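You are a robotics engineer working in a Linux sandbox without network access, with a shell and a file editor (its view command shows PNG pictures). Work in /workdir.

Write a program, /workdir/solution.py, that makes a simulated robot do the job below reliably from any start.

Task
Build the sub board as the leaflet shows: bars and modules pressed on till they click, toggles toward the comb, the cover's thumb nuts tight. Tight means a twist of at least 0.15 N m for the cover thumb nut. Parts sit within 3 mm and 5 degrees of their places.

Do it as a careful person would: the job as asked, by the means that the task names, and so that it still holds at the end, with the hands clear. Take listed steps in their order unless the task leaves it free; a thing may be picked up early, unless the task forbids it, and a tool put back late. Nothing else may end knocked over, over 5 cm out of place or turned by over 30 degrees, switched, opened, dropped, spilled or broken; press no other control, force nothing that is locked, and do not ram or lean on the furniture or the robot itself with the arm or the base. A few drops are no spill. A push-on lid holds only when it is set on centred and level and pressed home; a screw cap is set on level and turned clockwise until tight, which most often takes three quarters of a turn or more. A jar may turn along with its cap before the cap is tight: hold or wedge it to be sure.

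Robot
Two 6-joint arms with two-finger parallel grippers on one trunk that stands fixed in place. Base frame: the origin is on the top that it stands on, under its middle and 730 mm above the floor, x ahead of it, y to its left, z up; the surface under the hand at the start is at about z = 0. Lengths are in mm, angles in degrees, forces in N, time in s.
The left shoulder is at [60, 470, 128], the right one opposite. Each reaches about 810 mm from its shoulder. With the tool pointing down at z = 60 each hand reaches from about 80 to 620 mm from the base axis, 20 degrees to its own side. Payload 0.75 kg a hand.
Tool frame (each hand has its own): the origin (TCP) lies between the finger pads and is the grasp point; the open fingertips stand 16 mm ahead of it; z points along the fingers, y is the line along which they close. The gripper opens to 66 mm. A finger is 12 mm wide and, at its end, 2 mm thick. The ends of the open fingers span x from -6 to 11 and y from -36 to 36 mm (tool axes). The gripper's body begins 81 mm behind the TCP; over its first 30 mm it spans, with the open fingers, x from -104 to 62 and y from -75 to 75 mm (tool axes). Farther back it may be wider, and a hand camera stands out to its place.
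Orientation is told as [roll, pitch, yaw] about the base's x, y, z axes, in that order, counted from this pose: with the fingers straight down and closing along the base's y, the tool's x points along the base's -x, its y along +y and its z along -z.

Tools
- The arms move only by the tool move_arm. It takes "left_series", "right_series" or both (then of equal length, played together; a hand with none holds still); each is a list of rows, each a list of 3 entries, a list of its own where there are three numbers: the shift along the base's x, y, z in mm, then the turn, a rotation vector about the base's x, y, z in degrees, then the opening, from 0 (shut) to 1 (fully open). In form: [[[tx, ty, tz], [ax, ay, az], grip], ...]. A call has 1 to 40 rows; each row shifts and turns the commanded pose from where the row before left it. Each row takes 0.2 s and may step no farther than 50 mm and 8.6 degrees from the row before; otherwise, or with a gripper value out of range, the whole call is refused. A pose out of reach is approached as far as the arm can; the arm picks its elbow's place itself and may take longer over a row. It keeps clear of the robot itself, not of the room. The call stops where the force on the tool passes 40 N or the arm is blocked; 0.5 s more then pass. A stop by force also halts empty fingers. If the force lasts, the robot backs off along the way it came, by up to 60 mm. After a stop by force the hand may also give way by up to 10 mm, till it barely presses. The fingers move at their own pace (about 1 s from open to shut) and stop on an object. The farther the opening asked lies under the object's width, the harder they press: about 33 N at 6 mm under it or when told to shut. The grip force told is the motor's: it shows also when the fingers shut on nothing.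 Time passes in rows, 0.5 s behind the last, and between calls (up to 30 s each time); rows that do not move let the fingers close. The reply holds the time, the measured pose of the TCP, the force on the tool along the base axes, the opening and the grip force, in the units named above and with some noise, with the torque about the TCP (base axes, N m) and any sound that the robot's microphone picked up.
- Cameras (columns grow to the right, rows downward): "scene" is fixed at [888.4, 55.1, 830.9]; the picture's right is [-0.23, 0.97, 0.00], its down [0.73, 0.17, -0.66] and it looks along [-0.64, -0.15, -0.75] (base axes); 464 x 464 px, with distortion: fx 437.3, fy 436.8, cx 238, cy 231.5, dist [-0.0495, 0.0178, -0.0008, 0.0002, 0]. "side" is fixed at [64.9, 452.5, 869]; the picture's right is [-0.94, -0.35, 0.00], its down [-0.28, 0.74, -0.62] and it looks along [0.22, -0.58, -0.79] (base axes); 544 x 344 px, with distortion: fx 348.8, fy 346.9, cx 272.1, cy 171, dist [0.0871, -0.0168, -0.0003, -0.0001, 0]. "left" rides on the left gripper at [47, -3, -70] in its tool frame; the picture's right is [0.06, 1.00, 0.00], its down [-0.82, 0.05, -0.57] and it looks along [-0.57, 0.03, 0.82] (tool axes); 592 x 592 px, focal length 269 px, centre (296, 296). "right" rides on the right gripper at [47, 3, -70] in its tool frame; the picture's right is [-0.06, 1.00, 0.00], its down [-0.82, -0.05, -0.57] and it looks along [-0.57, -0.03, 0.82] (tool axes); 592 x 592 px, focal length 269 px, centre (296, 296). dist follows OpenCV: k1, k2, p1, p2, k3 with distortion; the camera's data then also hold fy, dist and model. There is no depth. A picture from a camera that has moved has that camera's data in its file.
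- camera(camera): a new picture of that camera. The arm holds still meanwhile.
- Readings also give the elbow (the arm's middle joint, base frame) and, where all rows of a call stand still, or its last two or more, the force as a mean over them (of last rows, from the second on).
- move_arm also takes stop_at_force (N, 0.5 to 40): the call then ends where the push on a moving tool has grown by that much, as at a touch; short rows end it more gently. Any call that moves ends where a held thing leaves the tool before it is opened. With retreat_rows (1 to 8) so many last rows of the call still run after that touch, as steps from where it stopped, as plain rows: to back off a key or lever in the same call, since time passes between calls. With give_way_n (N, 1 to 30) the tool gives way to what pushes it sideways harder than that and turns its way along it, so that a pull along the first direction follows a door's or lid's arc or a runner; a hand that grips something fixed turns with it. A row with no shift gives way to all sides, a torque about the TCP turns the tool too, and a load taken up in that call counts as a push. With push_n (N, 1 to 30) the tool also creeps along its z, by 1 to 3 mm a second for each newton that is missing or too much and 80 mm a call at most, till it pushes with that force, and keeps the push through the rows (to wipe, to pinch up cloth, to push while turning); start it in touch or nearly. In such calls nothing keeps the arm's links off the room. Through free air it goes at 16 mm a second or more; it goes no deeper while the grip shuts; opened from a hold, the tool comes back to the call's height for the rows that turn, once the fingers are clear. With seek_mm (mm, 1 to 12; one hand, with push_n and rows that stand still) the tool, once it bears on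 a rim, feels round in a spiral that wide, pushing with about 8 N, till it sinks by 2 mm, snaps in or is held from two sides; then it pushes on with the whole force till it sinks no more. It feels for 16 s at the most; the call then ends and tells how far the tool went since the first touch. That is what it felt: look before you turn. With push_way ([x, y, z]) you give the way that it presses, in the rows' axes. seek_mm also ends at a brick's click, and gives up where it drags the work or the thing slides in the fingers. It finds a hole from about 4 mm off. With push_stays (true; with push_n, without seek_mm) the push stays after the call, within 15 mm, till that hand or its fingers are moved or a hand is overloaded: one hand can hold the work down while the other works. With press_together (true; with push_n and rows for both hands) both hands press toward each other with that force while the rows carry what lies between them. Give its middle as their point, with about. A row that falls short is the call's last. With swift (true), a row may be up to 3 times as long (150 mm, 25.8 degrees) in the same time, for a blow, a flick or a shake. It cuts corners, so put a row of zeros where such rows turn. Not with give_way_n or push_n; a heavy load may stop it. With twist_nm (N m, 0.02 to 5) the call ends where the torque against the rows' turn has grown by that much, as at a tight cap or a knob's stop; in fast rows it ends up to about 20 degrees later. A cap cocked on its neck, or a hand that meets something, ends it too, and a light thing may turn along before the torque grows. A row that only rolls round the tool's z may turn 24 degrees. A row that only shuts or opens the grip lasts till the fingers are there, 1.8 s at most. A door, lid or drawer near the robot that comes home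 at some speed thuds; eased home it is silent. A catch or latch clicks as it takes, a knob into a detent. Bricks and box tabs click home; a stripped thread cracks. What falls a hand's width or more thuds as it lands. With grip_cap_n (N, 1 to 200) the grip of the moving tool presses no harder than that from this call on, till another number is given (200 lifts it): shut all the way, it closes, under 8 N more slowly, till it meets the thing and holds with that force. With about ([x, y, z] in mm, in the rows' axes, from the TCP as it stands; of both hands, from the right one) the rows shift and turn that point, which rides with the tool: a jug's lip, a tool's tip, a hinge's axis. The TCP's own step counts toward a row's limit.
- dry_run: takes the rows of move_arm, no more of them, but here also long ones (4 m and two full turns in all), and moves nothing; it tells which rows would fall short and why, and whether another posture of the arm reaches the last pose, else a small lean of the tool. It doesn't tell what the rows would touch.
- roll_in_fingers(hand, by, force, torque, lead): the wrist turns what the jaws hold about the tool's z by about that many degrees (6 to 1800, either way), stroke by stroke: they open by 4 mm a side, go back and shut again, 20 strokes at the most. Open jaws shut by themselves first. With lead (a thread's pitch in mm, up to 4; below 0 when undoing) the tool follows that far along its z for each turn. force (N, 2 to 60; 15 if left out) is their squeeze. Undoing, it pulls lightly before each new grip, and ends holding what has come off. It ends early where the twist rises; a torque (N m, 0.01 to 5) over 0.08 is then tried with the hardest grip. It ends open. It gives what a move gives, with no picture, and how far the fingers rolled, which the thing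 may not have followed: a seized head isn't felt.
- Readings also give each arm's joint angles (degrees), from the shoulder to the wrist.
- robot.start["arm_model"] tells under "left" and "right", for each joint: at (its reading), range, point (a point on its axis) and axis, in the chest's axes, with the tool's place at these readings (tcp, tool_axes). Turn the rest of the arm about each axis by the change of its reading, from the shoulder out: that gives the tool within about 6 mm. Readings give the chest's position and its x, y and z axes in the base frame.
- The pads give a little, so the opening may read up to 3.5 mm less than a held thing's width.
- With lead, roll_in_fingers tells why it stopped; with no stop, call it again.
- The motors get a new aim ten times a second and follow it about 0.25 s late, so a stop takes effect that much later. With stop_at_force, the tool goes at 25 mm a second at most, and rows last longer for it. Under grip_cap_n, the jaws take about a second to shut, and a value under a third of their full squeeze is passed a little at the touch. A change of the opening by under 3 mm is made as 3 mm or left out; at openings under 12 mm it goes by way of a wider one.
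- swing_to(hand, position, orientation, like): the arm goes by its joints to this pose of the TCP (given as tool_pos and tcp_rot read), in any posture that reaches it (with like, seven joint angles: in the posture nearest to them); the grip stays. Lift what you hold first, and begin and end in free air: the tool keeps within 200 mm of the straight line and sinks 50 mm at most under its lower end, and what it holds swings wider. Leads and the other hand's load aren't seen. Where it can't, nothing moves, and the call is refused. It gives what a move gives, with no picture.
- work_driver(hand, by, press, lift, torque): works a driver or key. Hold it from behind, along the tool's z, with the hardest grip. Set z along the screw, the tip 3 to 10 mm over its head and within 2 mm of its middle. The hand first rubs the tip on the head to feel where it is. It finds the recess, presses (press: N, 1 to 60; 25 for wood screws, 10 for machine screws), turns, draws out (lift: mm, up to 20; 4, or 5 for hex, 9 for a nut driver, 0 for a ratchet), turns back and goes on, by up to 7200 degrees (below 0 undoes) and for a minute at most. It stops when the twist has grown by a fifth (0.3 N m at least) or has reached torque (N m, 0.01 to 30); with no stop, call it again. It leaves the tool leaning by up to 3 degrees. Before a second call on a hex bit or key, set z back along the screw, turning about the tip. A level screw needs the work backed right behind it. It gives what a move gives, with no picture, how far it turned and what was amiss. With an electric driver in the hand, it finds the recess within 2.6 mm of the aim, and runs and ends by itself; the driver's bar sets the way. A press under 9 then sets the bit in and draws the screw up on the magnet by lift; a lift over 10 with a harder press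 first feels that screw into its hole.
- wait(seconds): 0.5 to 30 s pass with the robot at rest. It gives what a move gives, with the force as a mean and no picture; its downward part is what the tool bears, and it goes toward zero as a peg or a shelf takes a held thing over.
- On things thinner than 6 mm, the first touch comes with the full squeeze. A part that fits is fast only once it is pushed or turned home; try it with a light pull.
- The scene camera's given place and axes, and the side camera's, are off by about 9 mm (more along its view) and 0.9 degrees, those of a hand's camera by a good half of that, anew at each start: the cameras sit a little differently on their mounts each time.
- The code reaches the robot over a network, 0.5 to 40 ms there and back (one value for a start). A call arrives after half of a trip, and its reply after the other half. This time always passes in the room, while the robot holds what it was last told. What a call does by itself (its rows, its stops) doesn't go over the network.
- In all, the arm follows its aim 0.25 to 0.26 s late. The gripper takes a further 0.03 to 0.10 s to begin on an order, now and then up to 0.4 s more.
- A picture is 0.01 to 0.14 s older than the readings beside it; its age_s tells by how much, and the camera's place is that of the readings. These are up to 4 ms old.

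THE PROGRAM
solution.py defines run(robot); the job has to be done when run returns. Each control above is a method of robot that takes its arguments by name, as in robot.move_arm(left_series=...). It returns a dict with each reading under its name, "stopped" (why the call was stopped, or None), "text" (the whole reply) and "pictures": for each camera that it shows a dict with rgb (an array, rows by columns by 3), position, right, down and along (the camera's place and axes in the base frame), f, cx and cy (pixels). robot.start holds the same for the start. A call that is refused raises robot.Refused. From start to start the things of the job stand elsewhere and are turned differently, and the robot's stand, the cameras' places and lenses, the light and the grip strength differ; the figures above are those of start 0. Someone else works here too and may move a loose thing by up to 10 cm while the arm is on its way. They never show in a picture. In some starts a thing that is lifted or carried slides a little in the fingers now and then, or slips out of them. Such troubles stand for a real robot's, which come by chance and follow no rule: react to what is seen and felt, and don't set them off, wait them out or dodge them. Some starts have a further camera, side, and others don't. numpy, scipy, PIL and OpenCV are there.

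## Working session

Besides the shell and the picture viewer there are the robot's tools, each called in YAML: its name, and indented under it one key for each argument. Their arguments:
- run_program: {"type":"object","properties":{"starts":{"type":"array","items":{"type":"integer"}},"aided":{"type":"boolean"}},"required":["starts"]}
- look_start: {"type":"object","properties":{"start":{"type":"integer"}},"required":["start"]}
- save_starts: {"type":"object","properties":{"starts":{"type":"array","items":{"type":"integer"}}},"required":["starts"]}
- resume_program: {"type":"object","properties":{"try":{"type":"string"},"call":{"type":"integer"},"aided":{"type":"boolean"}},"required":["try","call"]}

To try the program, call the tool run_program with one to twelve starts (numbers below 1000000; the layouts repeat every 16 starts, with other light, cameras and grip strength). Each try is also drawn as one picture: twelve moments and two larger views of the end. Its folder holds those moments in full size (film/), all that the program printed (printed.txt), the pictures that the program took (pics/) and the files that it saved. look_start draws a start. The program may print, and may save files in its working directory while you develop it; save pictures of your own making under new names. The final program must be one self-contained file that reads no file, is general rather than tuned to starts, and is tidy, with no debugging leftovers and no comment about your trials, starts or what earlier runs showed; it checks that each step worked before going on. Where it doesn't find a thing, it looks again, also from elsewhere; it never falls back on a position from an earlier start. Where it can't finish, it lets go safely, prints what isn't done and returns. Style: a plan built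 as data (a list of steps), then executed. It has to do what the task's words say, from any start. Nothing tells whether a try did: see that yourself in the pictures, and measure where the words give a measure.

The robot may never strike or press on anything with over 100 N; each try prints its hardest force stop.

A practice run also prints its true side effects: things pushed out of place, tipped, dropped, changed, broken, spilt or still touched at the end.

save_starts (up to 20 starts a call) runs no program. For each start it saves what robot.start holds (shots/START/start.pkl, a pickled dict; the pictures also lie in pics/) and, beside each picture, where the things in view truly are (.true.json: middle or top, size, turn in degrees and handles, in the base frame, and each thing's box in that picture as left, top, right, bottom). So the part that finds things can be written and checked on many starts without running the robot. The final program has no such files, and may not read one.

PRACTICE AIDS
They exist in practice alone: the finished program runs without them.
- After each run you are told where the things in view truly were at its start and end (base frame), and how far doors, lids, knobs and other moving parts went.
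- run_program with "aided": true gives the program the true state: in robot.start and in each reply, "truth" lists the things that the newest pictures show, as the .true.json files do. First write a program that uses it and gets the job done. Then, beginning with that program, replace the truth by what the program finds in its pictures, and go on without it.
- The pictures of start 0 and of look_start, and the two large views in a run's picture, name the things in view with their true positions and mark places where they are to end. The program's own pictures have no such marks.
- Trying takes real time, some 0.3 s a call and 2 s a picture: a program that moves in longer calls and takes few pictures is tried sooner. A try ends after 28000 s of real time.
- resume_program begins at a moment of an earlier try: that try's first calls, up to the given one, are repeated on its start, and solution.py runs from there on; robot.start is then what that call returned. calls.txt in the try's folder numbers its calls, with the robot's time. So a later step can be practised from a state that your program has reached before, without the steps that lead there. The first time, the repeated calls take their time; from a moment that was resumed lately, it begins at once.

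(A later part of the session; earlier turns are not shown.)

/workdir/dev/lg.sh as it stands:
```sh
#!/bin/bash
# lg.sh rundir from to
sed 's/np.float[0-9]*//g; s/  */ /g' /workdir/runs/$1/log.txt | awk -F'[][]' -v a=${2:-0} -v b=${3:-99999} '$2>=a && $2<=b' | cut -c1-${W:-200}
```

```bash
cd /workdir/dev; cat src/40_arm.py
```

```text
# ----------------------------------------------------------------------------------------------
# An arm: its kinematics, what its camera has taught about them, and its moves
# ----------------------------------------------------------------------------------------------
UPPER_ARM, CRANK, FOREARM, WRIST_TO_TOOL, LONGEST_REACH = 305.94, 11.31, 300.0, 199.7, 590.0
JOINT_LOW, JOINT_HIGH = np.array([-150, -95, 10, -150, 8, -172]), np.array([150, 68, 174, 150, 123, 172])
FINGERS_DOWN = np.diag([-1.0, 1.0, -1.0])
STILL = np.array([0.05, 0.2, 0.12, 0.08, 0.08, 0.08])
YIELD = np.array([0.2, 0.2, 0.2, 0.35, 0.35, 0.35])
SETTLED = np.array([1, 1, 0.6, 0.6, 0.6, 0.6])


def hinge(axis, degrees):
    cos, sin = np.cos(degrees * RAD), np.sin(degrees * RAD)
    i, j = (axis + 1) % 3, (axis + 2) % 3
    axes = np.zeros(np.shape(degrees) + (3, 3))
    axes[..., axis, axis], axes[..., i, i], axes[..., j, j], axes[..., j, i], axes[..., i, j] = 1, cos, cos, sin, -sin
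    return axes


def linkage(shoulder, joints):
    """The tool's frame, the elbow, the wrist, and the axes of the six joints."""
    q = np.moveaxis(joints, -1, 0)
    turret = hinge(2, q[0])
    elbow = shoulder + UPPER_ARM * (turret @ hinge(1, q[1] + CRANK))[..., 2]
    fore = turret @ hinge(1, q[1] + q[2]) @ hinge(2, q[3])
    wrist = elbow + FOREARM * fore[..., 2]
    hand = fore @ hinge(1, q[4]) @ hinge(2, q[5])
    axes = [turret[..., 2], turret[..., 1], turret[..., 1], fore[..., 2], fore[..., 1], hand[..., 2]]
    return pose(wrist + WRIST_TO_TOOL * hand[..., 2], hand), elbow, wrist, axes


def solve_joints(shoulder, frames):
    """The joints, elbow up, that put the tool at these frames or as near as the arm stretches."""
    axes = frames[..., :3, :3]
    wrist = frames[..., :3, 3] - WRIST_TO_TOOL * axes[..., 2] - shoulder
    out = np.hypot(wrist[..., 0], wrist[..., 1])
    cos = (out ** 2 + wrist[..., 2] ** 2 - UPPER_ARM ** 2 - FOREARM ** 2) / (2 * UPPER_ARM * FOREARM)
    bend = np.arccos(np.clip(cos, -1, 1))
    lean = np.arctan2(out, wrist[..., 2]) - np.arctan2(FOREARM * np.sin(bend), UPPER_ARM + FOREARM * np.cos(bend))
    turret = np.arctan2(wrist[..., 1], wrist[..., 0])
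    rest = np.swapaxes(hinge(2, turret / RAD) @ hinge(1, (lean + bend) / RAD), -1, -2) @ axes
    return np.stack([turret, lean - CRANK * RAD, bend + CRANK * RAD, np.arctan2(rest[..., 1, 2], rest[..., 0, 2]),
                     np.arccos(np.clip(rest[..., 2, 2], -1, 1)), np.arctan2(rest[..., 2, 1], -rest[..., 2, 0])],
                    axis=-1) / RAD


def joint_room(joints):
    """Degrees between the joints and their nearest limit; a stretched elbow counts as one."""
    room = np.minimum(joints - JOINT_LOW, JOINT_HIGH - joints).min(-1)
    return np.minimum(room, joints[..., 2] - 33)


def gravity_load(shoulder, joints):
    """The torque of the arm's own weight on each joint, in N m."""
    tool, elbow, wrist, axes = linkage(shoulder, joints)
    weights = [(1, 7.8, shoulder + 0.75 * (elbow - shoulder)), (2, 7.3, elbow + 0.62 * (wrist - elbow)),
               (5, 9.5, carry(tool, (-7, 0, -102)))]
    return np.array([sum(weight * np.cross(Z, place - pivot) @ axis for last, weight, place in weights if j <= last)
                     for j, (pivot, axis) in enumerate(zip([shoulder, shoulder, elbow] + [wrist] * 3, axes))]) / 1000


class Calibration:
    """A Kalman filter for where the tool truly is in the kit's frame, given the joint readings."""
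    OFFSET, SAG, BASE, TOOL, LOCAL = (slice(6 * i, 6 * i + 6) for i in range(5))
    LOCAL_DOUBT = np.array([0.8, 0.8, 1.0, 0.25, 0.25, 0.2])
    USUAL_LOAD = np.array([0, 6, 4, 0, 0, 0])

    def __init__(self, shoulder, base):
        self.shoulder, self.base = shoulder, base
        self.state = np.zeros(30)
        self.spread = np.diag(np.r_[1, 0.7, 0.7, 3.2, 2.5, 1.5, 0, 0.1, 0.3, 1, 1, 0, 7, 7, 5, 0.3, 0.3, 0.6,
                                    1, 1, 2, 0.3, 0.3, 0.5, self.LOCAL_DOUBT] ** 2)

    def base_frame(self, state=None):
        return nudged(self.base, (self.state if state is None else state)[self.BASE])

    def tool(self, joints, state=None):
        state = self.state if state is None else state
        load = gravity_load(self.shoulder, joints) - self.USUAL_LOAD
        read = linkage(self.shoulder, joints + state[self.OFFSET] + state[self.SAG] * load)[0]
        return nudged(self.base_frame(state) @ read @ nudged(pose(), state[self.TOOL]), state[self.LOCAL])

    def rough_joints(self, frames):
        read = inverse(self.base_frame()) @ frames @ inverse(nudged(pose(), self.state[self.TOOL]))
        return solve_joints(self.shoulder, read) - self.state[self.OFFSET]

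    def rough_linkage(self, joints):
        tool, elbow, wrist, _ = linkage(self.shoulder, joints + self.state[self.OFFSET])
        base = self.base_frame()
        return base @ tool @ nudged(pose(), self.state[self.TOOL]), carry(base, elbow), carry(base, wrist)

    def joints(self, frame):
        joints = wanted = self.rough_joints(frame)
        for _ in range(3):
            joints = joints + wrapped(wanted - self.rough_joints(self.tool(joints)))
        return joints

    def travelled(self, degrees):
        keep = np.ones(30)
        keep[self.LOCAL] = np.exp(-np.linalg.norm(degrees) / 60)
        self.state *= keep
        self.spread *= np.outer(keep, keep)
        self.spread[self.LOCAL, self.LOCAL] += np.diag((1 - keep[self.LOCAL] ** 2) * self.LOCAL_DOUBT ** 2)

    def loosen(self, shift):
        """Allows for a board that has slid on the table."""
        self.spread[self.BASE, self.BASE] += doubt((shift, shift, 0), (0, 0, shift / 8))

    def predict(self, joints, mount):
        """The camera's frame, how it follows the state, and its doubt."""
        camera = self.tool(joints) @ mount
        rates = np.array([offset(self.tool(joints, self.state + 0.01 * e) @ mount, camera) for e in np.eye(30)]).T
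        rates *= 100
        return camera, rates, rates @ self.spread @ rates.T + doubt(0.25, 0.08)

    def correct(self, rates, before, step, after):
        gain = self.spread @ rates.T @ np.linalg.inv(before)
        self.state += gain @ step
        self.spread += gain @ (after - before) @ gain.T


class Lag:
    """Learns by how much each joint trails its command: a bias, sag under load, and friction."""

    def __init__(self):
        self.state = np.array([[0, 0, 0.06], [0.2, -0.17, 0.7], [0, -0.1, 0.4], [0, -0.3, 0.17], [0, -0.3, 0.23],
                               [0, 0, 0.12]])
        self.spread = np.array([np.diag([0.5, 0.3 if j > 2 else 0.05, 0.1 + 0.3 * self.state[j, 2]]) ** 2
                                for j in range(6)])

    def expect(self, load, way):
        return (self.state * np.c_[np.ones(6), load, way]).sum(1)

    def learn(self, load, way, lag, moved, noise):
        terms = np.c_[np.ones(6), load, way]
        for j in np.flatnonzero(moved):
            gain = self.spread[j] @ terms[j] / (terms[j] @ self.spread[j] @ terms[j] + noise ** 2)
            self.state[j] += gain * (lag[j] - self.state[j] @ terms[j])
            self.spread[j] -= np.outer(gain, terms[j] @ self.spread[j])

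    def forget(self, degrees):
        self.spread[:, 0, 0] += degrees ** 2


def eased(frames, step):
    """The frames of rows that follow a path with a gentle start and end, at most step mm apart."""
    shifts = np.linalg.norm(np.diff(frames[:, :3, 3], axis=0), axis=1)
    turns = np.linalg.norm(rotvec(frames[1:, :3, :3] @ np.swapaxes(frames[:-1, :3, :3], 1, 2)), axis=1)
    way = np.r_[0, np.cumsum(np.maximum(shifts / step, turns / min(7.5, step / 3)) + 1e-9)]
    count = 1
    while True:
        pace = np.minimum(0.4 * np.minimum(np.arange(1, count + 1), np.arange(count, 0, -1)), 1)
        if pace.sum() >= way[-1]:
            break
        count += 1
    places = np.interp(np.cumsum(pace) / pace.sum() * way[-1], way, np.arange(len(way)))
    index = np.minimum(places.astype(int), len(frames) - 2)
    return [nudged(frames[i], (p - i) * offset(frames[i + 1], frames[i])) for i, p in zip(index, places)]


class Arm:
    def __init__(self, robot, side, base):
        self.robot, self.side = robot, side
        self.shoulder = np.array([60, 470 if side == 'left' else -470, 127.9])
        self.calibration, self.lag = Calibration(self.shoulder, base), Lag()
        self.mount = nominal_mount(side)
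        self.grip, self.way, self.parked = 1.0, np.zeros(6), False
        self.held, self.in_hand, self.anchor, self.clicked = None, None, None, False
        self.read(robot.start)
        self.assume_command()

    def read(self, reply):
        side = self.side
        axes = Rotation.from_euler('xyz', reply[side + '_tcp_rot'], degrees=True).as_matrix() @ FINGERS_DOWN
        self.reply, self.reading = reply, pose(reply[side + '_tool_pos'], axes)
        self.joints = solve_joints(self.shoulder, self.reading)
        self.opening, self.force = reply[side + '_opening'], np.array(reply[side + '_ft_force'])
        self.twist = -axes[:, 2] @ reply[side + '_wrist_torque']

    def assume_command(self):
        """Guesses the command from the readings, where it is not known."""
        lag = self.lag.expect(gravity_load(self.shoulder, self.joints), self.way)
        self.command, self.guessing = linkage(self.shoulder, self.joints + lag)[0], True

    def restate_command(self):
        """Tells the robot the command outright, so that it is known again. For use in free air."""
        self.assume_command()
        angles = Rotation.from_matrix(self.command[:3, :3] @ FINGERS_DOWN).as_euler('xyz', degrees=True)
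        try:
            self.call('swing_to', hand=self.side, position=self.command[:3, 3].tolist(), orientation=angles.tolist(),
                      like=list(self.reply[self.side + '_joint angles']))
            self.guessing = bool(self.reply['stopped'])
        except self.robot.Refused:
            self.lag.forget(0.5)

    def tool(self):
        return self.calibration.tool(self.joints)

    def call(self, control, **arguments):
        before = self.joints
        self.read(getattr(self.robot, control)(**arguments))
        self.calibration.travelled(self.joints - before)
        self.parked = False
        self.clicked |= 'snap' in self.reply['text'] or 'click' in self.reply['text']
        return self.reply

    def play(self, frames):
        """Commands these frames, one a row. Tells whether the arm got through them."""
        for first in range(0, len(frames), 40):
            rows = []
            for frame in frames[first:first + 40]:
                step = offset(frame, self.command)
                rows.append([step[:3].tolist(), step[3:].tolist(), self.grip])
                self.command = frame
            reply = self.call('move_arm', **{self.side + '_series': rows})
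            if reply['stopped']:
                self.command = self.reading
                self.lag.forget(0.3)
                return False
            if 'out of reach' in reply['text']:
                self.assume_command()
                return False
        return True

    def follow(self, legs, step=40, touch=False):
        """Moves along legs, each an array of joint angles, and allows for the joints' lag."""
        frames, before, command = [], self.joints, self.command
        for leg in legs:
            last = leg[-1] - leg[-min(len(leg), 5)]
            moving = (np.abs(last) > 0.3) | (np.abs(leg[-1] - leg[0]) > STILL)
            self.way = np.where(moving, np.sign(last), self.way)
            lead = self.lag.expect(gravity_load(self.shoulder, leg[-1]), self.way)
            old_lead = wrapped(solve_joints(self.shoulder, command) - leg[0])
            share = np.minimum(np.linspace(0, 3, len(leg)), 1)[:, None]
            path = linkage(self.shoulder, leg + old_lead + share * (lead - old_lead))[0]
            frames += eased(path, step)
            command = path[-1]
        through = self.play(frames)
        if through and not touch:
            self.lag.forget(min(0.2, 0.02 + np.abs(self.joints - before).max() / 100))
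            self.learn(moving, 0.15 if step < 20 else 0.4)
        return through

    def commanded(self):
        return self.joints + wrapped(solve_joints(self.shoulder, self.command) - self.joints)

    def learn(self, moved, noise):
        self.lag.learn(gravity_load(self.shoulder, self.joints), self.way, self.commanded() - self.joints, moved, noise)

    def straight(self, start, goal):
        """The joint angles of a straight way from the joint angles start to the tool frame goal."""
        end = self.calibration.joints(goal)
        path = solve_joints(self.shoulder, line(*linkage(self.shoulder, np.array([start, end]))[0], 16))
        return np.unwrap(np.vstack([start, path[1:]]), period=360, axis=0)

    def reaches(self, frames):
        return joint_room(self.calibration.rough_joints(frames)) > -3

    def move(self, goal, step=12, touch=False):
        return self.reaches(goal) and self.follow([self.straight(self.joints, goal)], step, touch)

    def miss(self, goal, point=(0, 0, TIP)):
        """The step that would bring this point of the tool to where it lies at goal."""
        return offset(goal @ pose(point), self.tool() @ pose(point))

    def settle(self, goal, tolerance, tries, point=(0, 0, TIP)):
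        for _ in range(tries):
            if np.abs(self.miss(goal, point) * SETTLED).max() < tolerance:
                return
            if not self.move(goal, 10):
                return

    def rates(self, point):
        """How this point of the tool shifts and turns with a degree of each joint."""
        here = self.tool() @ pose(point)
        return np.array([offset(self.calibration.tool(self.joints + 0.1 * e) @ pose(point), here) for e in np.eye(6)]).T * 10

    def bear(self, goal, point, newtons, steer=0.8):
        """Bears down by so much more, and steers the point of the tool sideways toward where it lies at goal."""
        rates, miss = self.rates(point), self.miss(goal, point)
        miss[2] = 0
        change = steer * np.linalg.solve(rates, miss) - YIELD * rates[2] / RAD / 1000 * newtons
        return self.turn_joints(np.array([change / 2, change]))

    def turn_joints(self, changes):
        """Adds these changes, one a row, to the joint angles now commanded."""
        return self.play(linkage(self.shoulder, self.commanded() + changes)[0])

    def wiggle(self, reach, twist):
        """Takes the fingertips round a spiral with the joints that move most freely, while the others bear down."""
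        row = np.arange(1, 37)
        size, phase = np.minimum(0.25 + 0.75 * row / 30, (36 - row) / 4), row * np.pi / 4
        changes = np.zeros((36, 6))
        changes[:, 0] = reach * np.sin(phase) / np.linalg.norm((self.reading[:3, 3] - self.shoulder)[:2]) / RAD
        changes[:, 4] = 0.8 * reach * np.cos(phase) / (WRIST_TO_TOOL + TIP) / RAD
        changes[:, 5] = twist * np.sin(0.62 * phase)
        return self.turn_joints(size[:, None] * changes)

    def roll(self, degrees):
        """Turns the last joint alone."""
        return self.turn_joints(np.linspace(0, degrees, int(abs(degrees) / 8.1) + 2)[1:, None] * np.eye(6)[5])

    def set_opening(self, width):
        self.grip = float(np.clip(width / FULL_OPENING, 0, 1))
        parked = self.parked
        self.play([self.command])
        self.parked = parked

    def picture(self):
        """A new view, placed by the kinematics alone."""
        return self.view_of(self.robot.camera(camera=self.side)['pictures'][self.side])

    def view_of(self, picture):
        fingers = np.split(carry(inverse(self.mount), both_fingers(FINGER_HULL, self.opening)), 2)
        return View(picture, self.tool() @ self.mount, [ConvexHull(finger).equations for finger in fingers])

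    def locate(self, view, marks, scene):
        """Corrects the view's place, and the calibration, by the marks. Gives the fit."""
        camera, rates, spread = self.calibration.predict(self.joints, self.mount)
        rough = np.trace(spread[:3, :3]) > 25
        view.frame = camera
        fit = fit_camera(view, marks, scene, spread, 8000 if rough else 600, 5 if rough else 2)
        if fit.score > (0.5 if rough else 0.4) and fit.support > (150 if rough else 25):
            self.calibration.correct(rates, spread, offset(view.frame, camera), fit.spread)
            view.located = True
        else:
            view.frame = camera
        return fit

    def find_mount(self, views):
        """Finds how the camera sits on the gripper, from the fingers in views of known opening."""
        def measure(frame, wide):
            groups = []
            for view, opening in views:
                view.frame = frame
                groups.append(finger_edges(view, opening))
            return measure_edges(groups, wide, -1)

        start = nominal_mount(self.side)
        self.mount, fit = fit_frame(start, doubt((3, 3, 7), 0.45, start[:3, :3]), measure, 8000, 5)
        return fit.score


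def nominal_mount(side):
    sign = 1 if side == 'right' else -1
    along = unit((-0.572, -0.035 * sign, 0.82))
    down = unit(np.cross(along, (-0.06 * sign, 1, 0)))
    return pose((47.4, 3 * sign, -70), np.c_[np.cross(down, along), down, along])


def finger_edges(view, opening):
    points, ahead, weight = [], [], []
    for first, second, start, end, count, worth in FINGER_LINES:
        a, b = FINGER_CORNERS[first], FINGER_CORNERS[second]
        points.append(a + np.linspace(start, end, count)[:, None] * (b - a))
        ahead.append(points[-1] + unit(b - a))
        weight += [worth] * count
    points, ahead = both_fingers(np.vstack(points), opening), both_fingers(np.vstack(ahead), opening)
    seen = view.inside(view.project(points)[0], 4)
    edges = Edges(points[seen], (ahead - points)[seen], np.zeros(seen.sum(), int), np.zeros((seen.sum(), 3)),
                  np.tile(weight, 2)[seen])
    return view, edges.points, edges.tangents, edges, view.eye
```

```bash
cd /workdir/dev; ./lg.sh 021_start1 | grep -n CHECKPOINT; ./lg.sh 021_start1 | wc -l; cat sm.py
```

```text
2:[22] CHECKPOINT survey
17:[54] CHECKPOINT cable entry
33:[82] CHECKPOINT cable entry
53:[117] CHECKPOINT cable entry
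79:[160] CHECKPOINT earth bar
112:[232] CHECKPOINT neutral bar
138:[286] CHECKPOINT main switch
164:[344] CHECKPOINT earth leakage breaker
189:[400] CHECKPOINT twenty five amp breaker
215:[451] CHECKPOINT twenty amp breaker
240:[502] CHECKPOINT twenty amp breaker
266:[556] CHECKPOINT ten amp breaker
289:[604] CHECKPOINT six amp breaker
316:[660] CHECKPOINT blank module
334:[689] CHECKPOINT comb busbar
579
# sm.py run... : one line per step
import sys,re
for d in sys.argv[1:]:
    print('==',d); last=0; c={}
    for l in open(f'/workdir/runs/{d}/log.txt'):
        l=re.sub(r'\s+',' ',re.sub(r'np.float\d*','',l)); m=re.match(r'\[(\d+)\] ?(\S+)',l)
        if not m: continue
        k=m[2]; c[k]=c.get(k,0)+1
        if k=='RESULT': res=l[l.index('RESULT')+7:]
        if k=='CHECKPOINT' and 'survey' not in l:
            n=int(m[1]); res=re.sub(r'\.0\b','',res)
            tr=re.findall(r'\((?:\[)?(-?\d+), (-?\d+), (-?\d+)\]?, (-?\d+), (\d+)\)',res)
            print('%4d L%d s%d w%d M%d k%d'%(n-last,c.get('LEG',0),c.get('lined',0),c.get('wiggled',0),c.get('MISHAP',0),c.get('stroke',0)),res[:res.rindex(' [(')] if ' [(' in res else res,' '.join(','.join(t) for t in tr)); last=n; c={}
```

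```bash
cd /workdir/dev; W=170 ./lg.sh 021_start1 689 | grep -v "bear\|in hand" | head -150
```

```text
[689] RESULT comb busbar 0.39 0.42 [-0.38 -0.28 2.28 0.01 2.27 0.12] [(244, -112, 73, -90, 0)]
[689] CHECKPOINT comb busbar
[689] LEG sub board cover right (46, 0, 49.5) True [ 408. -373.02 14.99] [288. -93. 48.] 0.10
[693] examine sub board cover [((0.87), (0.73))] 0.73 315.97 [-0.24 -0.47 -0.27 0.12 -0.32 -0.04]
[696] descent [-0.1 0.08 0.28 0.11 -0.03 0.23] [2.4 0.5 3. ]
[697] grip 11.50 10 [ 0.16 0.39 1.04 0.3 -0.03 0.12] [-0.26 -0.26 -0.76 -0.19 0. 0.11]
[701] relocate 0.24 571.93 False
[701] NOT LOCATED
[703] relocate 0.27 560.33 False
[703] NOT LOCATED
[710] lined up 6 [ -9.6 2. -11.26 -0.95 1.35 0.32]
[711] SAID ['stopped in row 6 (right hand): the force on the tool passed its limit at 42 N (the readings are from after the stop); the commanded pose is now the measured 
[714] relocate 0.32 531.34 False
[714] NOT LOCATED
[720] SAID ['stopped in row 6 (right hand): the force on the tool passed its limit at 43 N (the readings are from after the stop); the commanded pose is now the measured 
[722] MISHAP sub board cover it does not go in
[722] DETOUR [ 408. -373.02 14.99]
[726] set down [ 10.33 -32.46 1.44 -1.03 -0.68 -5. ] [-11.1 10.8 26.1]
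[729] LEG sub board cover right (-46, 0, 49.5) True [ 397.43 -343.88 14.99] [288. -93. 48.] 0.10
[734] examine sub board cover [((-0.28), (0.1))] 0.09 326.02 [-5.8 5.55 3.38 -0.7 0.48 -3.87]
[734] local search None
[738] seek sub board cover 397.40 -343.84 []
[742] seek sub board cover 397.40 -343.84 []
[746] seek sub board cover 400 -440 []
[750] seek sub board cover 440 -200 []
[754] seek sub board cover 240 -290 []
[758] seek sub board cover 220 -490 []
[762] seek sub board cover 150 -330 []
[766] seek sub board cover 290 -90 []
[770] seek sub board cover 440 -20 []
[774] seek sub board cover 150 -130 []
[779] seek sub board cover 450 180 []
[783] seek sub board cover 140 120 []
[787] seek sub board cover 300 200 []
[791] seek sub board cover 320 370 []
[796] seek sub board cover 400 -440 []
[800] seek sub board cover 440 -200 []
[804] seek sub board cover 240 -290 []
[808] seek sub board cover 220 -490 []
[812] seek sub board cover 150 -330 []
[816] seek sub board cover 290 -90 []
[820] seek sub board cover 440 -20 []
[824] seek sub board cover 150 -130 []
[829] seek sub board cover 450 180 []
[833] seek sub board cover 140 120 []
[837] seek sub board cover 300 200 []
[841] seek sub board cover 320 370 []
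[846] seek sub board cover 240 -290 []
[850] seek sub board cover 220 -490 []
[854] seek sub board cover 150 -330 []
[858] seek sub board cover 150 -130 []
[862] seek sub board cover 440 -200 []
[866] seek sub board cover 440 -20 [('sub board cover', array([ 325.2 , -558.6 , 49.51]))]
[866] LEG sub board cover right (-46, 0, 49.5) True [ 323.17 -554.81 22.55] [288. -93. 48.] 9.06
[870] NOT LOCATED
[870] examine sub board cover [((-0.9), (0.07))] 0.05 334.38 [ 0.82 6.35 2.81 8.98 -4.01 4.94]
[870] local search None
[874] seek sub board cover 325.20 -558.60 []
[878] seek sub board cover 325.20 -558.60 []
[882] seek sub board cover 220 -490 []
[886] seek sub board cover 400 -440 []
[890] seek sub board cover 240 -290 []
[894] seek sub board cover 150 -330 []
[898] seek sub board cover 440 -200 [('sub board cover', array([ 382.43, -347.02, 41.9 ]))]
[898] LEG sub board cover right (-46, 0, 49.5) True [ 382.44 -347.1 14.6 ] [288. -93. 48.] 0.17
[902] examine sub board cover [((-0.31), (0.2))] 0.17 291.05 [-2.9 0.05 3.9 0.06 4.09 -0.2 ]
[902] local search None
[906] seek sub board cover 382.43 -347.02 []
[910] seek sub board cover 382.43 -347.02 []
[914] seek sub board cover 400 -440 []
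[918] seek sub board cover 240 -290 []
[922] seek sub board cover 440 -200 []
[926] seek sub board cover 220 -490 []
[930] seek sub board cover 150 -330 []
[934] seek sub board cover 290 -90 []
[938] seek sub board cover 150 -130 []
[942] seek sub board cover 440 -20 [('sub board cover', array([ 508.36, -444.86, 42.43]))]
[942] LEG sub board cover right (-46, 0, 49.5) True [ 508.4 -444.92 15.13] [288. -93. 48.] 0.15
[946] examine sub board cover [((-0.23), (0.17))] 0.16 313.39 [-1.58 -3.74 1.26 -1.33 0.69 -0.69]
[946] local search None
[950] seek sub board cover 508.36 -444.86 []
[954] seek sub board cover 508.36 -444.86 []
[958] seek sub board cover 400 -440 []
[962] seek sub board cover 440 -200 [('sub board cover', array([ 381.99, -346.87, 42.09]))]
[962] LEG sub board cover right (-46, 0, 49.5) True [ 381.87 -346.87 14.79] [288. -93. 48.] 0.25
[966] examine sub board cover [((-0.34), (0.17))] 0.18 290.30 [-2.78 -0.07 3.89 -0.85 4.33 -0.47]
[966] local search None
[970] seek sub board cover 381.99 -346.87 []
[974] seek sub board cover 381.99 -346.87 []
[978] seek sub board cover 400 -440 []
[982] seek sub board cover 240 -290 []
[986] seek sub board cover 440 -200 []
[990] seek sub board cover 220 -490 []
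[994] seek sub board cover 150 -330 []
[998] seek sub board cover 290 -90 []
[1002] seek sub board cover 150 -130 []
[1006] seek sub board cover 440 -20 [('sub board cover', array([ 382.19, -346.9 , 42.06]))]
[1006] LEG sub board cover right (-46, 0, 49.5) True [ 382.29 -346.94 14.76] [288. -93. 48.] 0.22
[1010] examine sub board cover [((-0.31), (0.18))] 0.18 280.79 [-2.59 -0.39 3.52 -0.58 4.58 -0.38]
[1010] local search None
[1014] seek sub board cover 382.19 -346.90 []
[1018] seek sub board cover 382.19 -346.90 []
[1022] seek sub board cover 400 -440 []
[1026] seek sub board cover 240 -290 []
[1030] seek sub board cover 440 -200 []
[1034] seek sub board cover 220 -490 []
[1038] seek sub board cover 150 -330 []
[1042] seek sub board cover 290 -90 []
[1046] seek sub board cover 150 -130 []
[1050] seek sub board cover 440 -20 []
[1055] seek sub board cover 140 120 []
[1059] seek sub board cover 450 180 []
[1063] seek sub board cover 300 200 []
[1067] seek sub board cover 320 370 []
[1072] seek sub board cover 400 -440 []
[1076] seek sub board cover 240 -290 []
[1080] seek sub board cover 440 -200 []
[1084] seek sub board cover 220 -490 []
[1088] seek sub board cover 150 -330 []
[1092] seek sub board cover 290 -90 []
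[1096] seek sub board cover 150 -130 []
[1100] seek sub board cover 440 -20 []
[1105] seek sub board cover 140 120 []
[1109] seek sub board cover 450 180 []
[1113] seek sub board cover 300 200 []
[1117] seek sub board cover 320 370 []
[1122] seek sub board cover 240 -290 []
[1126] seek sub board cover 220 -490 []
[1130] seek sub board cover 150 -330 []
[1134] seek sub board cover 150 -130 []
[1138] seek sub board cover 440 -200 []
[1142] seek sub board cover 440 -20 []
[1146] seek sub board cover 400 -440 []
[1151] seek sub board cover 450 180 []
[1155] seek sub board cover 300 200 [('sub board cover', array([ 502.69, -441.56, 43.33]))]
[1155] LEG sub board cover right (-46, 0, 49.5) True [ 502.54 -441.16 16.03] [288. -93. 48.] 0.90
[1160] examine sub board cover [((-0.22), (0.18))] 0.21 330.60 [ 3.86 -7.95 4.04 -7.99 -1.42 -1.29]
[1160] local search None
[1164] seek sub board cover 502.69 -441.56 []
[1168] seek sub board cover 502.69 -441.56 []
[1172] seek sub board cover 400 -440 []
[1176] seek sub board cover 440 -200 [('sub board cover', array([ 382.27, -346.85, 41.27]))]
[1176] LEG sub board cover right (-46, 0, 49.5) True [ 382.32 -346.93 13.97] [288. -93. 48.] 0.21
[1180] examine sub board cover [((-0.29), (0.17))] 0.17 288.35 [-3.82 2. 1.94 0.19 4.62 -0.54]
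[1180] local search None
[1184] seek sub board cover 382.27 -346.85 []
[1188] seek sub board cover 382.27 -346.85 []
[1192] seek sub board cover 400 -440 []
[1196] seek sub board cover 240 -290 []
[1200] seek sub board cover 440 -200 []
```

```bash
cd /workdir/dev; W=230 ./lg.sh 021_start1 689 730; cat w1.py
```

```text
[689] RESULT comb busbar 0.39 0.42 [-0.38 -0.28 2.28 0.01 2.27 0.12] [(244, -112, 73, -90, 0)]
[689] CHECKPOINT comb busbar
[689] LEG sub board cover right (46, 0, 49.5) True [ 408. -373.02 14.99] [288. -93. 48.] 0.10
[693] examine sub board cover [((0.87), (0.73))] 0.73 315.97 [-0.24 -0.47 -0.27 0.12 -0.32 -0.04]
[696] descent [-0.1 0.08 0.28 0.11 -0.03 0.23] [2.4 0.5 3. ]
[697] grip 11.50 10 [ 0.16 0.39 1.04 0.3 -0.03 0.12] [-0.26 -0.26 -0.76 -0.19 0. 0.11]
[699] in hand sub board cover 0.26 0.29 [ 0.32 0.11 -0.13 -0.03 -0.01 0.09] [ 1.54 0.1 -3.56 0.58 1.95 0.33] 
[699] in hand sub board cover 0.26 0.34 [ 0.32 0.11 -0.13 -0.03 -0.01 0.09] [ 8.78 1.01 -7.21 -0.21 1.42 0.25] 
[701] relocate 0.24 571.93 False
[701] NOT LOCATED
[701] in hand sub board cover 0.27 0.31 [ 0.35 0.18 -0.34 -0.05 0.07 0.08] [ 0.93 -0.07 -3.54 0.79 2.15 0.22] 
[701] in hand sub board cover 0.27 0.34 [ 0.35 0.18 -0.34 -0.05 0.07 0.08] [ 5.21 -0.25 -3.44 0.98 0.92 0.17] 
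[703] relocate 0.27 560.33 False
[703] NOT LOCATED
[703] in hand sub board cover 0.26 0.30 [ 0.34 -0.65 -0.15 0.18 -0.06 -0.13] [ 0.77 -0.43 -0.2 -0.81 1.68 0.06] 
[703] in hand sub board cover 0.26 0.31 [ 0.34 -0.65 -0.15 0.18 -0.06 -0.13] [ 0.25 -0.6 -0.81 -0.79 -0.27 -0.23] 
[710] lined up 6 [ -9.6 2. -11.26 -0.95 1.35 0.32]
[711] SAID ['stopped in row 6 (right hand): the force on the tool passed its limit at 42 N (the readings are from after the stop); the commanded pose is now the measured one']
[714] relocate 0.32 531.34 False
[714] NOT LOCATED
[714] in hand sub board cover 0.17 0.20 [ 0.36 0.21 -0.01 -0.18 0.23 0.02] [ 0.86 0.3 -1.36 -1.84 0.24 -0.54] 
[714] in hand sub board cover 0.17 0.29 [ 0.36 0.21 -0.01 -0.18 0.23 0.02] [ 0.61 2.52 -0.99 -5.19 1.16 -0.21] 
[720] SAID ['stopped in row 6 (right hand): the force on the tool passed its limit at 43 N (the readings are from after the stop); the commanded pose is now the measured one']
[722] MISHAP sub board cover it does not go in
[722] DETOUR [ 408. -373.02 14.99]
[724] in hand sub board cover 0.17 0.27 [-0.49 0.68 0.24 0.21 -0.08 -0.13] [ 1.57 -0.02 2.11 1.01 -4.14 -0.38] 
[724] in hand sub board cover 0.17 0.29 [-0.49 0.68 0.24 0.21 -0.08 -0.13] [ 1.84 -0.11 2.07 1.13 -4.25 -0.37] 
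[726] set down [ 10.33 -32.46 1.44 -1.03 -0.68 -5. ] [-11.1 10.8 26.1]
[729] LEG sub board cover right (-46, 0, 49.5) True [ 397.43 -343.88 14.99] [288. -93. 48.] 0.10
# w1.py run calls... : hand views with the believed bodies; name=only these bodies; R=radius close-up about that body
from lib import *
d=sys.argv[1]; V,R=snaps(d); ims=[]; only=os.environ.get('B'); rad=float(os.environ.get('R',0)); size=int(os.environ.get('S',440))
for a in sys.argv[2:]:
    i=min(V,key=lambda k:abs(k-int(a))); v=V[i]; bs=bodies_of(v); show=[b for b in bs if (only in b.name if only else b.name==v.tag)]
    if os.environ.get('RAW'): draw=[]
    else: draw=show+([CASE] if os.environ.get('C') else [])
    if rad:
        pt=np.array(eval(os.environ['P'])) if os.environ.get('P') else show[0].middle()
        ims.append(closeup(v,pt,rad,size,draw,scene=bs+[CASE,BOARD],r=.6))
    else: ims.append(cv2.resize(overlay(v,draw,1,scene=bs+[CASE,BOARD],r=.6),(size,size)))
sheet(ims,min(len(ims),int(os.environ.get('N',3))))
```

```bash
cd /workdir/dev; S=500 C=1 python3 w1.py 021_start1 693 699 701 703 714 724 && echo ok
```

```text
ok
```

View /workdir/v/a.png

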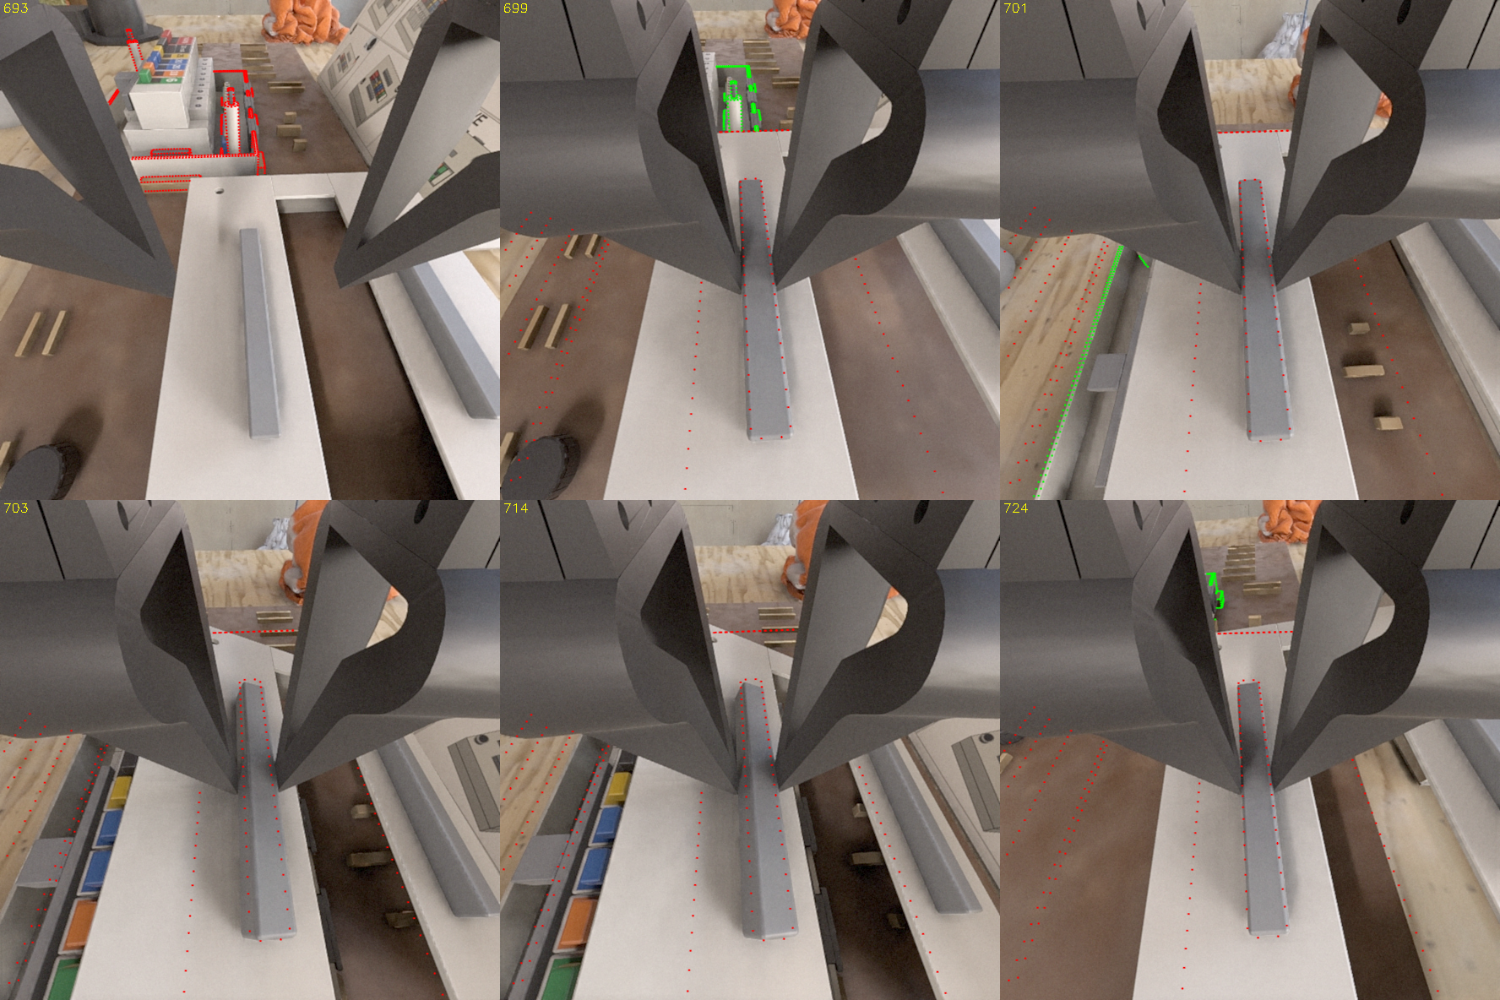

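```bash
cd /workdir/dev; cat src/50_plan.py
```

```text
# ----------------------------------------------------------------------------------------------
# Room to move: a map of heights, ways through the air, and routes of grasps
# ----------------------------------------------------------------------------------------------
@functools.lru_cache(maxsize=96)
def outline_heights(shape, frame_bytes):
    """The corner and the heights, mm by mm, of a shape seen from above."""
    body = Body('', shape, np.frombuffer(frame_bytes).reshape(4, 4))
    corners = body.corners()
    low, high = np.floor(corners.min(0)[:2]).astype(int), np.ceil(corners.max(0)[:2]).astype(int)
    xs, ys = np.arange(low[0], high[0] + 1.0), np.arange(low[1], high[1] + 1.0)
    eye = np.r_[(low + high) / 2 + 0.01, 1e5]
    heights = np.empty((len(xs), len(ys)), np.float32)
    for first in range(0, len(xs), 50):
        x, y = np.meshgrid(xs[first:first + 50], ys, indexing='ij')
        rays = (np.c_[x.ravel(), y.ravel(), np.zeros(x.size)] - eye) / eye[2]
        heights[first:first + 50] = np.maximum(eye[2] - cast([body], eye, rays).depth, -500).reshape(x.shape)
    return low, heights


class Relief:
    """The heights of the table and of the bodies on it."""

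    def __init__(self, bodies, low=(-120, -800), high=(840, 720)):
        self.low = np.array(low, int)
        self.heights = np.zeros(np.array(high, int) - self.low, np.float32)
        for body in bodies:
            corner, patch = outline_heights(body.shape, body.frame.tobytes())
            first = np.maximum(corner - self.low, 0)
            last = np.minimum(corner - self.low + patch.shape, self.heights.shape)
            if np.all(last > first):
                here = self.heights[first[0]:last[0], first[1]:last[1]]
                skip = first - (corner - self.low)
                np.maximum(here, patch[skip[0]:skip[0] + len(here), skip[1]:skip[1] + here.shape[1]], out=here)
        self.maps = {}

    def grown(self, radius):
        """The cell size and the map in which each height spreads by radius, or shrinks."""
        if radius not in self.maps:
            cell = 1 if radius < 8 else 4
            heights = cv2.dilate(self.heights, np.ones((cell, cell), np.uint8), anchor=(0, 0))[::cell, ::cell]
            span = np.arange(-(abs(radius) // cell), abs(radius) // cell + 1)
            disc = (np.hypot(*np.meshgrid(span, span)) <= abs(radius) / cell + 0.3).astype(np.uint8)
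            self.maps[radius] = cell, (cv2.dilate if radius > 0 else cv2.erode)(np.ascontiguousarray(heights), disc)
        return self.maps[radius]

    def under(self, points, radius=0):
        cell, heights = self.grown(radius)
        x, y = (np.clip((points[..., k] - float(self.low[k] - 0.5)) / cell, 0, size - 1).astype(np.int32)
                for k, size in enumerate(heights.shape))
        return heights.take(x * heights.shape[1] + y)

    def gap(self, points, radius):
        """For each set of points, its least height over whatever stands within radius."""
        return (points[..., 2] - self.under(points, radius)).min(-1)

    def hand_gap(self, tools, openings, radii=(2, 5, 12)):
        """The height that the gripper has to spare at each of these tool frames."""
        gap = self.gap(carry_all(tools, HAND_SKIN), radii[2]) - 6
        for points, radius, margin in ((FINGER_END, radii[0], 0.3), (FINGER_SHANK, radii[1], 2)):
            for side in (1, -1):
                fingers = shifted(tools, tools[:, :3, 1] * (side * np.reshape(openings, (-1, 1)) / 2))
                gap = np.minimum(gap, self.gap(carry_all(fingers, points * (1, side, 1)), radius) - margin)
        return gap

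    def arm_gap(self, elbows, wrists):
        share = np.linspace(0, 0.8, 7)[:, None]
        return self.gap(wrists[:, None] + share * (elbows - wrists)[:, None], 44) - 40


def foot_room(arm, tools, openings):
    """How far the hand keeps outside the zone that the robot guards about the arm's own foot."""
    tools = inverse(arm.calibration.base_frame()) @ tools
    balls = carry_all(tools, HAND_BALLS[:, [0, 1, 3]]) - arm.shoulder * (1, 1, 0)
    balls += tools[:, None, :3, 1] * (np.reshape(openings, (-1, 1)) * HAND_BALLS[:, 2])[..., None]
    return (np.linalg.norm(balls - np.clip(balls, ARM_FOOT.low, ARM_FOOT.high), axis=2) - HAND_BALLS[:, 4]).min(1)


def trunk_room(arm, tools, points=HAND_SKIN):
    """How far these points of the tool keep from the robot's trunk."""
    points = carry_all(inverse(arm.calibration.base_frame()) @ tools, np.vstack([points, FINGER_HULL[:1]]))
    return (np.sqrt(points[..., 0] ** 2 + points[..., 1] ** 2) - 35 - np.float32(25) * (points[..., 2] < 130)).min(1)


def raised(arm, joints, height):
    """The joint angles of a way up till the tool is at height: straight, but drawn in where the reach ends."""
    read = linkage(arm.shoulder, joints)[0]
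    frames = line(read, shifted(read, max(height - arm.calibration.rough_linkage(joints)[0][2, 3], 0) * Z), 16)
    wrists = frames[:, :3, 3] - WRIST_TO_TOOL * frames[:, :3, 2] - arm.shoulder
    reach = max(LONGEST_REACH, np.linalg.norm(wrists[0]))
    out = np.hypot(wrists[:, 0], wrists[:, 1])
    excess = np.maximum(out - np.sqrt(reach ** 2 - wrists[:, 2] ** 2), 0)
    path = solve_joints(arm.shoulder, shifted(frames, -excess[:, None] * unit(wrists * (1, 1, 0))))
    path = np.unwrap(np.vstack([joints, path[1:]]), period=360, axis=0)
    return np.clip(path, np.minimum(JOINT_LOW, joints), np.maximum(JOINT_HIGH, joints))


def air_way(arm, end, relief, load):
    """Legs from where the arm is to the joint angles end: up, across and down. load rides with the tool."""
    best, bulk = None, HAND_SKIN if load is None else np.vstack([HAND_SKIN, load])
    for height in range(40, 341, 20):
        up, down = raised(arm, arm.joints, height), raised(arm, end, height)[::-1]
        share = np.linspace(0, 1, 12 + int(np.abs(down[0] - up[-1]).max() / 2))[:, None]
        for bow in (0, 6, 12, 20):
            across = up[-1] + share * (down[0] - up[-1])
            across[:, 0] += np.sign(arm.shoulder[1]) * bow * np.sin(np.pi * share[:, 0])
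            tools, elbows, wrists = arm.calibration.rough_linkage(across)
            room = trunk_room(arm, tools, bulk)
            if room.min() >= min(25, room[0] - 3, room[-1] - 3):
                break
        gap = min(relief.hand_gap(tools, arm.opening, (12, 12, 24)).min(), relief.arm_gap(elbows, wrists).min(),
                  foot_room(arm, tools, arm.opening).min() + 20, np.inf if load is None else relief.gap(carry_all(tools, load), 12).min())
        if best is None or gap > best[0] + 1:
            best = gap, [leg for leg in (up, across, down) if np.abs(leg[-1] - leg[0]).max() > 0.02]
        if gap > 26:
            break
    return best


Grasps = namedtuple('Grasps', 'frames widths costs groups pinches')
Leg = namedtuple('Leg', 'part arm row grasp pinch origin target final')
APPROACH_GAP = 5.0
LEG_COST = 10.0
SKEWS = (0, 8, -8, 15, -15)


def list_grasps(kind):
    """Every tool frame, in the part's frame, that takes one of its pinches. Twins share a group."""
    rows = []
    for number, pinch in enumerate(kind.pinches):
        first = -Z if abs(pinch.axis[2]) < 0.5 else X
        for group, (degrees, side) in enumerate(itertools.product(range(0, 360, 15), (1, -1))):
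            along, across = turn(degrees * pinch.axis) @ first, side * pinch.axis
            pad = (0 if kind.twins is ANY_WAY and degrees == 0 else PAD_X, 0, TIP - PAD_DEPTH)
            frame = pose(pinch.point, np.c_[np.cross(across, along), across, along]) @ inverse(pose(pad))
            rows += [(twin @ frame, pinch.width, pinch.cost, 48 * number + group, number) for twin in kind.twins]
    return Grasps(*[np.array(column) for column in zip(*rows)])


def resting(kind, down, place=(0, 0, 0), yaw=0.0):
    """The frame of a part that rests with this direction down, its middle over place."""
    axes = turn(yaw * Z) @ swing(down, -Z)
    middle = axes @ kind.shape.middle
    return pose(np.array(place, float) - (middle[0], middle[1], (kind.shape.points @ axes[2]).min()), axes)


def open_grasps(kind, grasps, frame):
    """The grasps whose fingers can come straight down beside the part as it lies."""
    tools = frame @ grasps.frames
    rows = np.flatnonzero((angle(tools[:, :3, 2], -Z) < 66) & (np.abs(tools[:, 2, 1]) < 0.36))
    if len(rows):
        lifted = shifted(frame, 300 * Z - frame[:3, 3])
        own = Relief([Body('', kind.shape, lifted)], (-200, -200), (200, 200))
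        wide = grasps.widths[rows] + 2 * APPROACH_GAP
        rows = rows[own.hand_gap(lifted @ grasps.frames[rows], wide, (1, 3, 12)) > 0]
    return rows


def grasp_costs(arm, relief, tools, widths, seating=None):
    """How awkward each tool frame is for the arm: infinite where it cannot be."""
    joints, final = arm.calibration.rough_joints(tools), seating is not None
    above = shifted(tools, max(35, seating.clear + 20 if final else 0) * Z)
    room = np.minimum(joint_room(joints), joint_room(arm.calibration.rough_joints(above)))
    cost = np.full(len(tools), np.inf)
    rows = np.flatnonzero(room > 2)
    if len(rows):
        tools, widths = tools[rows], widths[rows]
        wide = widths + 2 * APPROACH_GAP
        free = np.minimum(relief.hand_gap(tools, widths + 6, (0, 2, 12)),
                          relief.arm_gap(*arm.calibration.rough_linkage(joints[rows])[1:])) > 0
        own = np.minimum(foot_room(arm, tools, wide), trunk_room(arm, tools))
        free &= own > -6
        rows, tools, wide, own = rows[free], tools[free], wide[free], own[free]
    if len(rows):
        tilt = angle(tools[:, :3, 2], -Z)
        cramped = 3 * (relief.hand_gap(tools, wide, (4, 12, 24)) < 0) + 14 * (relief.hand_gap(tools, wide) < 0)
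        cost[rows] = ((tilt / (4 if final else 25)) ** 2 + 3 * (tools[:, 2, 1] / 0.2) ** 2 + (0 if final else cramped)
                      + 4 * np.exp(-room[rows] / 8) + np.abs(joints[rows, 5]) / 150 + np.abs(joints[rows, 3]) / 90
                      + 5 * np.exp(-own / 6) + np.maximum(-np.sign(arm.shoulder[1]) * tools[:, 1, 3] - 100, 0) / 40)
    return cost


def free_spots(relief, radius, count=16):
    """Level, open places on the table or the board, well apart, the roomiest first."""
    x, y = np.meshgrid(np.arange(120, 500, 10.0), np.arange(-490, 320, 10.0))
    spots = np.c_[x.ravel(), y.ravel(), np.zeros(x.size)]
    spots[:, 2] = relief.under(spots)
    reach = int(radius) + 6
    inside = np.minimum(spots[:, :2] - (BOARD_X[0], BOARD_Y[0]), (BOARD_X[1], BOARD_Y[1]) - spots[:, :2]).min(1)
    level = np.where(inside > 0, (inside > reach) & (np.abs(spots[:, 2] - BOARD_TOP) < 0.5),
                     (spots[:, 2] < 0.5) & (np.abs(spots[:, 1]) < 250))
    spots = spots[level & (relief.under(spots, reach) < spots[:, 2] + 0.5)]
    crowding = sum(np.minimum(relief.under(spots, reach + more) - spots[:, 2], 60) for more in (12, 32, 60, 92))
    chosen = []
    for spot in spots[np.argsort(crowding, kind='stable')]:
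        if len(chosen) < count and all(np.linalg.norm(spot - other) > 75 for other in chosen):
            chosen.append(spot)
    return chosen


def cost_table(grasps, rows, frames, arms, relief, seating=None):
    """For each frame of a part, and each arm and group of grasps: the least cost, and the grasp that has it."""
    shape = len(frames), len(arms), grasps.groups.max() + 1
    table, choice = np.full(shape, np.inf), np.zeros(shape, int)
    tools, widths = (frames[:, None] @ grasps.frames[rows]).reshape(-1, 4, 4), np.tile(grasps.widths[rows], len(frames))
    for a, arm in enumerate(arms):
        cost = np.concatenate([grasp_costs(arm, relief, tools[first:first + 500], widths[first:first + 500], seating)
                               for first in range(0, len(tools) + 1, 500)])
        cost = cost.reshape(len(frames), -1) + grasps.costs[rows] / 2
        for column, row in enumerate(rows):
            better = cost[:, column] < table[:, a, grasps.groups[row]]
            table[better, a, grasps.groups[row]] = cost[better, column]
            choice[better, a, grasps.groups[row]] = row
    return table.reshape(len(frames), -1), choice.reshape(len(frames), -1)


def first_grasps(part, grasps, arms, relief, barred):
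    """For each arm and group of grasps: the cost of taking the part as it lies, the grasp, and its frame.

    The fingers may come askew, since they square the part up. Barred grasps have failed before."""
    options, pad = [], pose((PAD_X, 0, TIP - PAD_DEPTH))
    for skew in SKEWS:
        askew = grasps._replace(frames=grasps.frames @ pad @ pose(axes=turn(skew * X)) @ inverse(pad))
        (cost,), (choice,) = cost_table(askew, open_grasps(part.kind, askew, part.frame), part.frame[None], arms, relief)
        for side, tool in barred:
            alike = np.abs(part.frame @ askew.frames[choice] - tool)[:, :3, :3].max((1, 2)) < 0.3
            cost[alike & np.repeat([arm.side == side for arm in arms], len(cost) // len(arms))] += 8
        options.append((cost + 8 * bool(skew) + abs(skew) / 2, choice, askew.frames[choice]))
    costs, choices, frames = (np.array(column) for column in zip(*options))
    best = costs.argmin(0), np.arange(costs.shape[1])
    return costs[best], choices[best], frames[best]


def plan_route(part, step, arms, relief, barred=(), held=None):
    """The first leg, and the cost, of the cheapest chain of grasps and set-downs that brings the part to its seat.

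    With no step, the part is only to go to some free place. held is a leg that has to end at another place."""
    kind, grasps, goal = part.kind, list_grasps(part.kind), step and step.goal
    groups = grasps.groups.max() + 1
    if held is None:
        start, start_rows, start_frames = first_grasps(part, grasps, arms, relief, barred)
    else:
        start = np.where(np.arange(len(arms) * groups) == arms.index(held.arm) * groups + grasps.groups[held.row], 0, np.inf)
        start_rows, start_frames = [held.row] * len(start), [held.grasp] * len(start)
    if not np.isfinite(start.min()):
        return None, np.inf
    frames, extra = [part.frame if goal is None else goal], [0.0]
    rows = open_grasps(kind, grasps, frames[0])
    rows = rows[[goal is not None and kind.pinches[number].seats for number in grasps.pinches[rows]]]
    table, choice = cost_table(grasps, rows, frames[0][None], arms, relief, step and step.seating)
    if held is not None or (start + table).min() > LEG_COST:
        spots = free_spots(relief, np.hypot(*(kind.shape.bounds[1] - kind.shape.middle)[:2]))
        shunned = part.middle() if goal is None else None if held is None else held.target[:3, 3]
        spots = [spot for spot in spots if shunned is None or np.linalg.norm(spot - shunned) > 120]
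        for down, cost in kind.rests:
            if cost is not None and spots:
                yaws = (0,) if kind.twins is ANY_WAY and down[2] else range(0, 360, 30)
                places = np.array([resting(kind, down, spot, yaw) for spot in spots for yaw in yaws])
                more = cost_table(grasps, open_grasps(kind, grasps, places[0]), places, arms, relief)
                kept = 0 if goal is not None else 10 * (angle(part.frame[:3, :3] @ down, -Z) > 30)
                frames, extra = frames + list(places), extra + [cost + kept] * len(places)
                table, choice = np.vstack([table, more[0]]), np.vstack([choice, more[1]])
    to_go = np.r_[0, np.full(len(frames) - 1, np.inf)] if goal is not None else np.array(extra)
    for _ in range(4):
        holding = (table + to_go[:, None]).min(0) + LEG_COST
        to_go[1:] = np.minimum(to_go, (table + holding).min(1) + extra)[1:]
    totals = start + table + to_go[:, None] + LEG_COST
    if held is not None:
        totals[0] = np.inf
    place, column = np.unravel_index(totals.argmin(), totals.shape)
    if not np.isfinite(totals[place, column]):
        return None, np.inf
    taken, left = start_rows[column], choice[place, column]
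    target = frames[place] @ grasps.frames[left] @ inverse(grasps.frames[taken])
    leg = Leg(part, arms[column // groups], taken, start_frames[column], kind.pinches[grasps.pinches[taken]],
              part.frame if held is None else held.origin, target, place == 0)
    return leg, totals[place, column]
```

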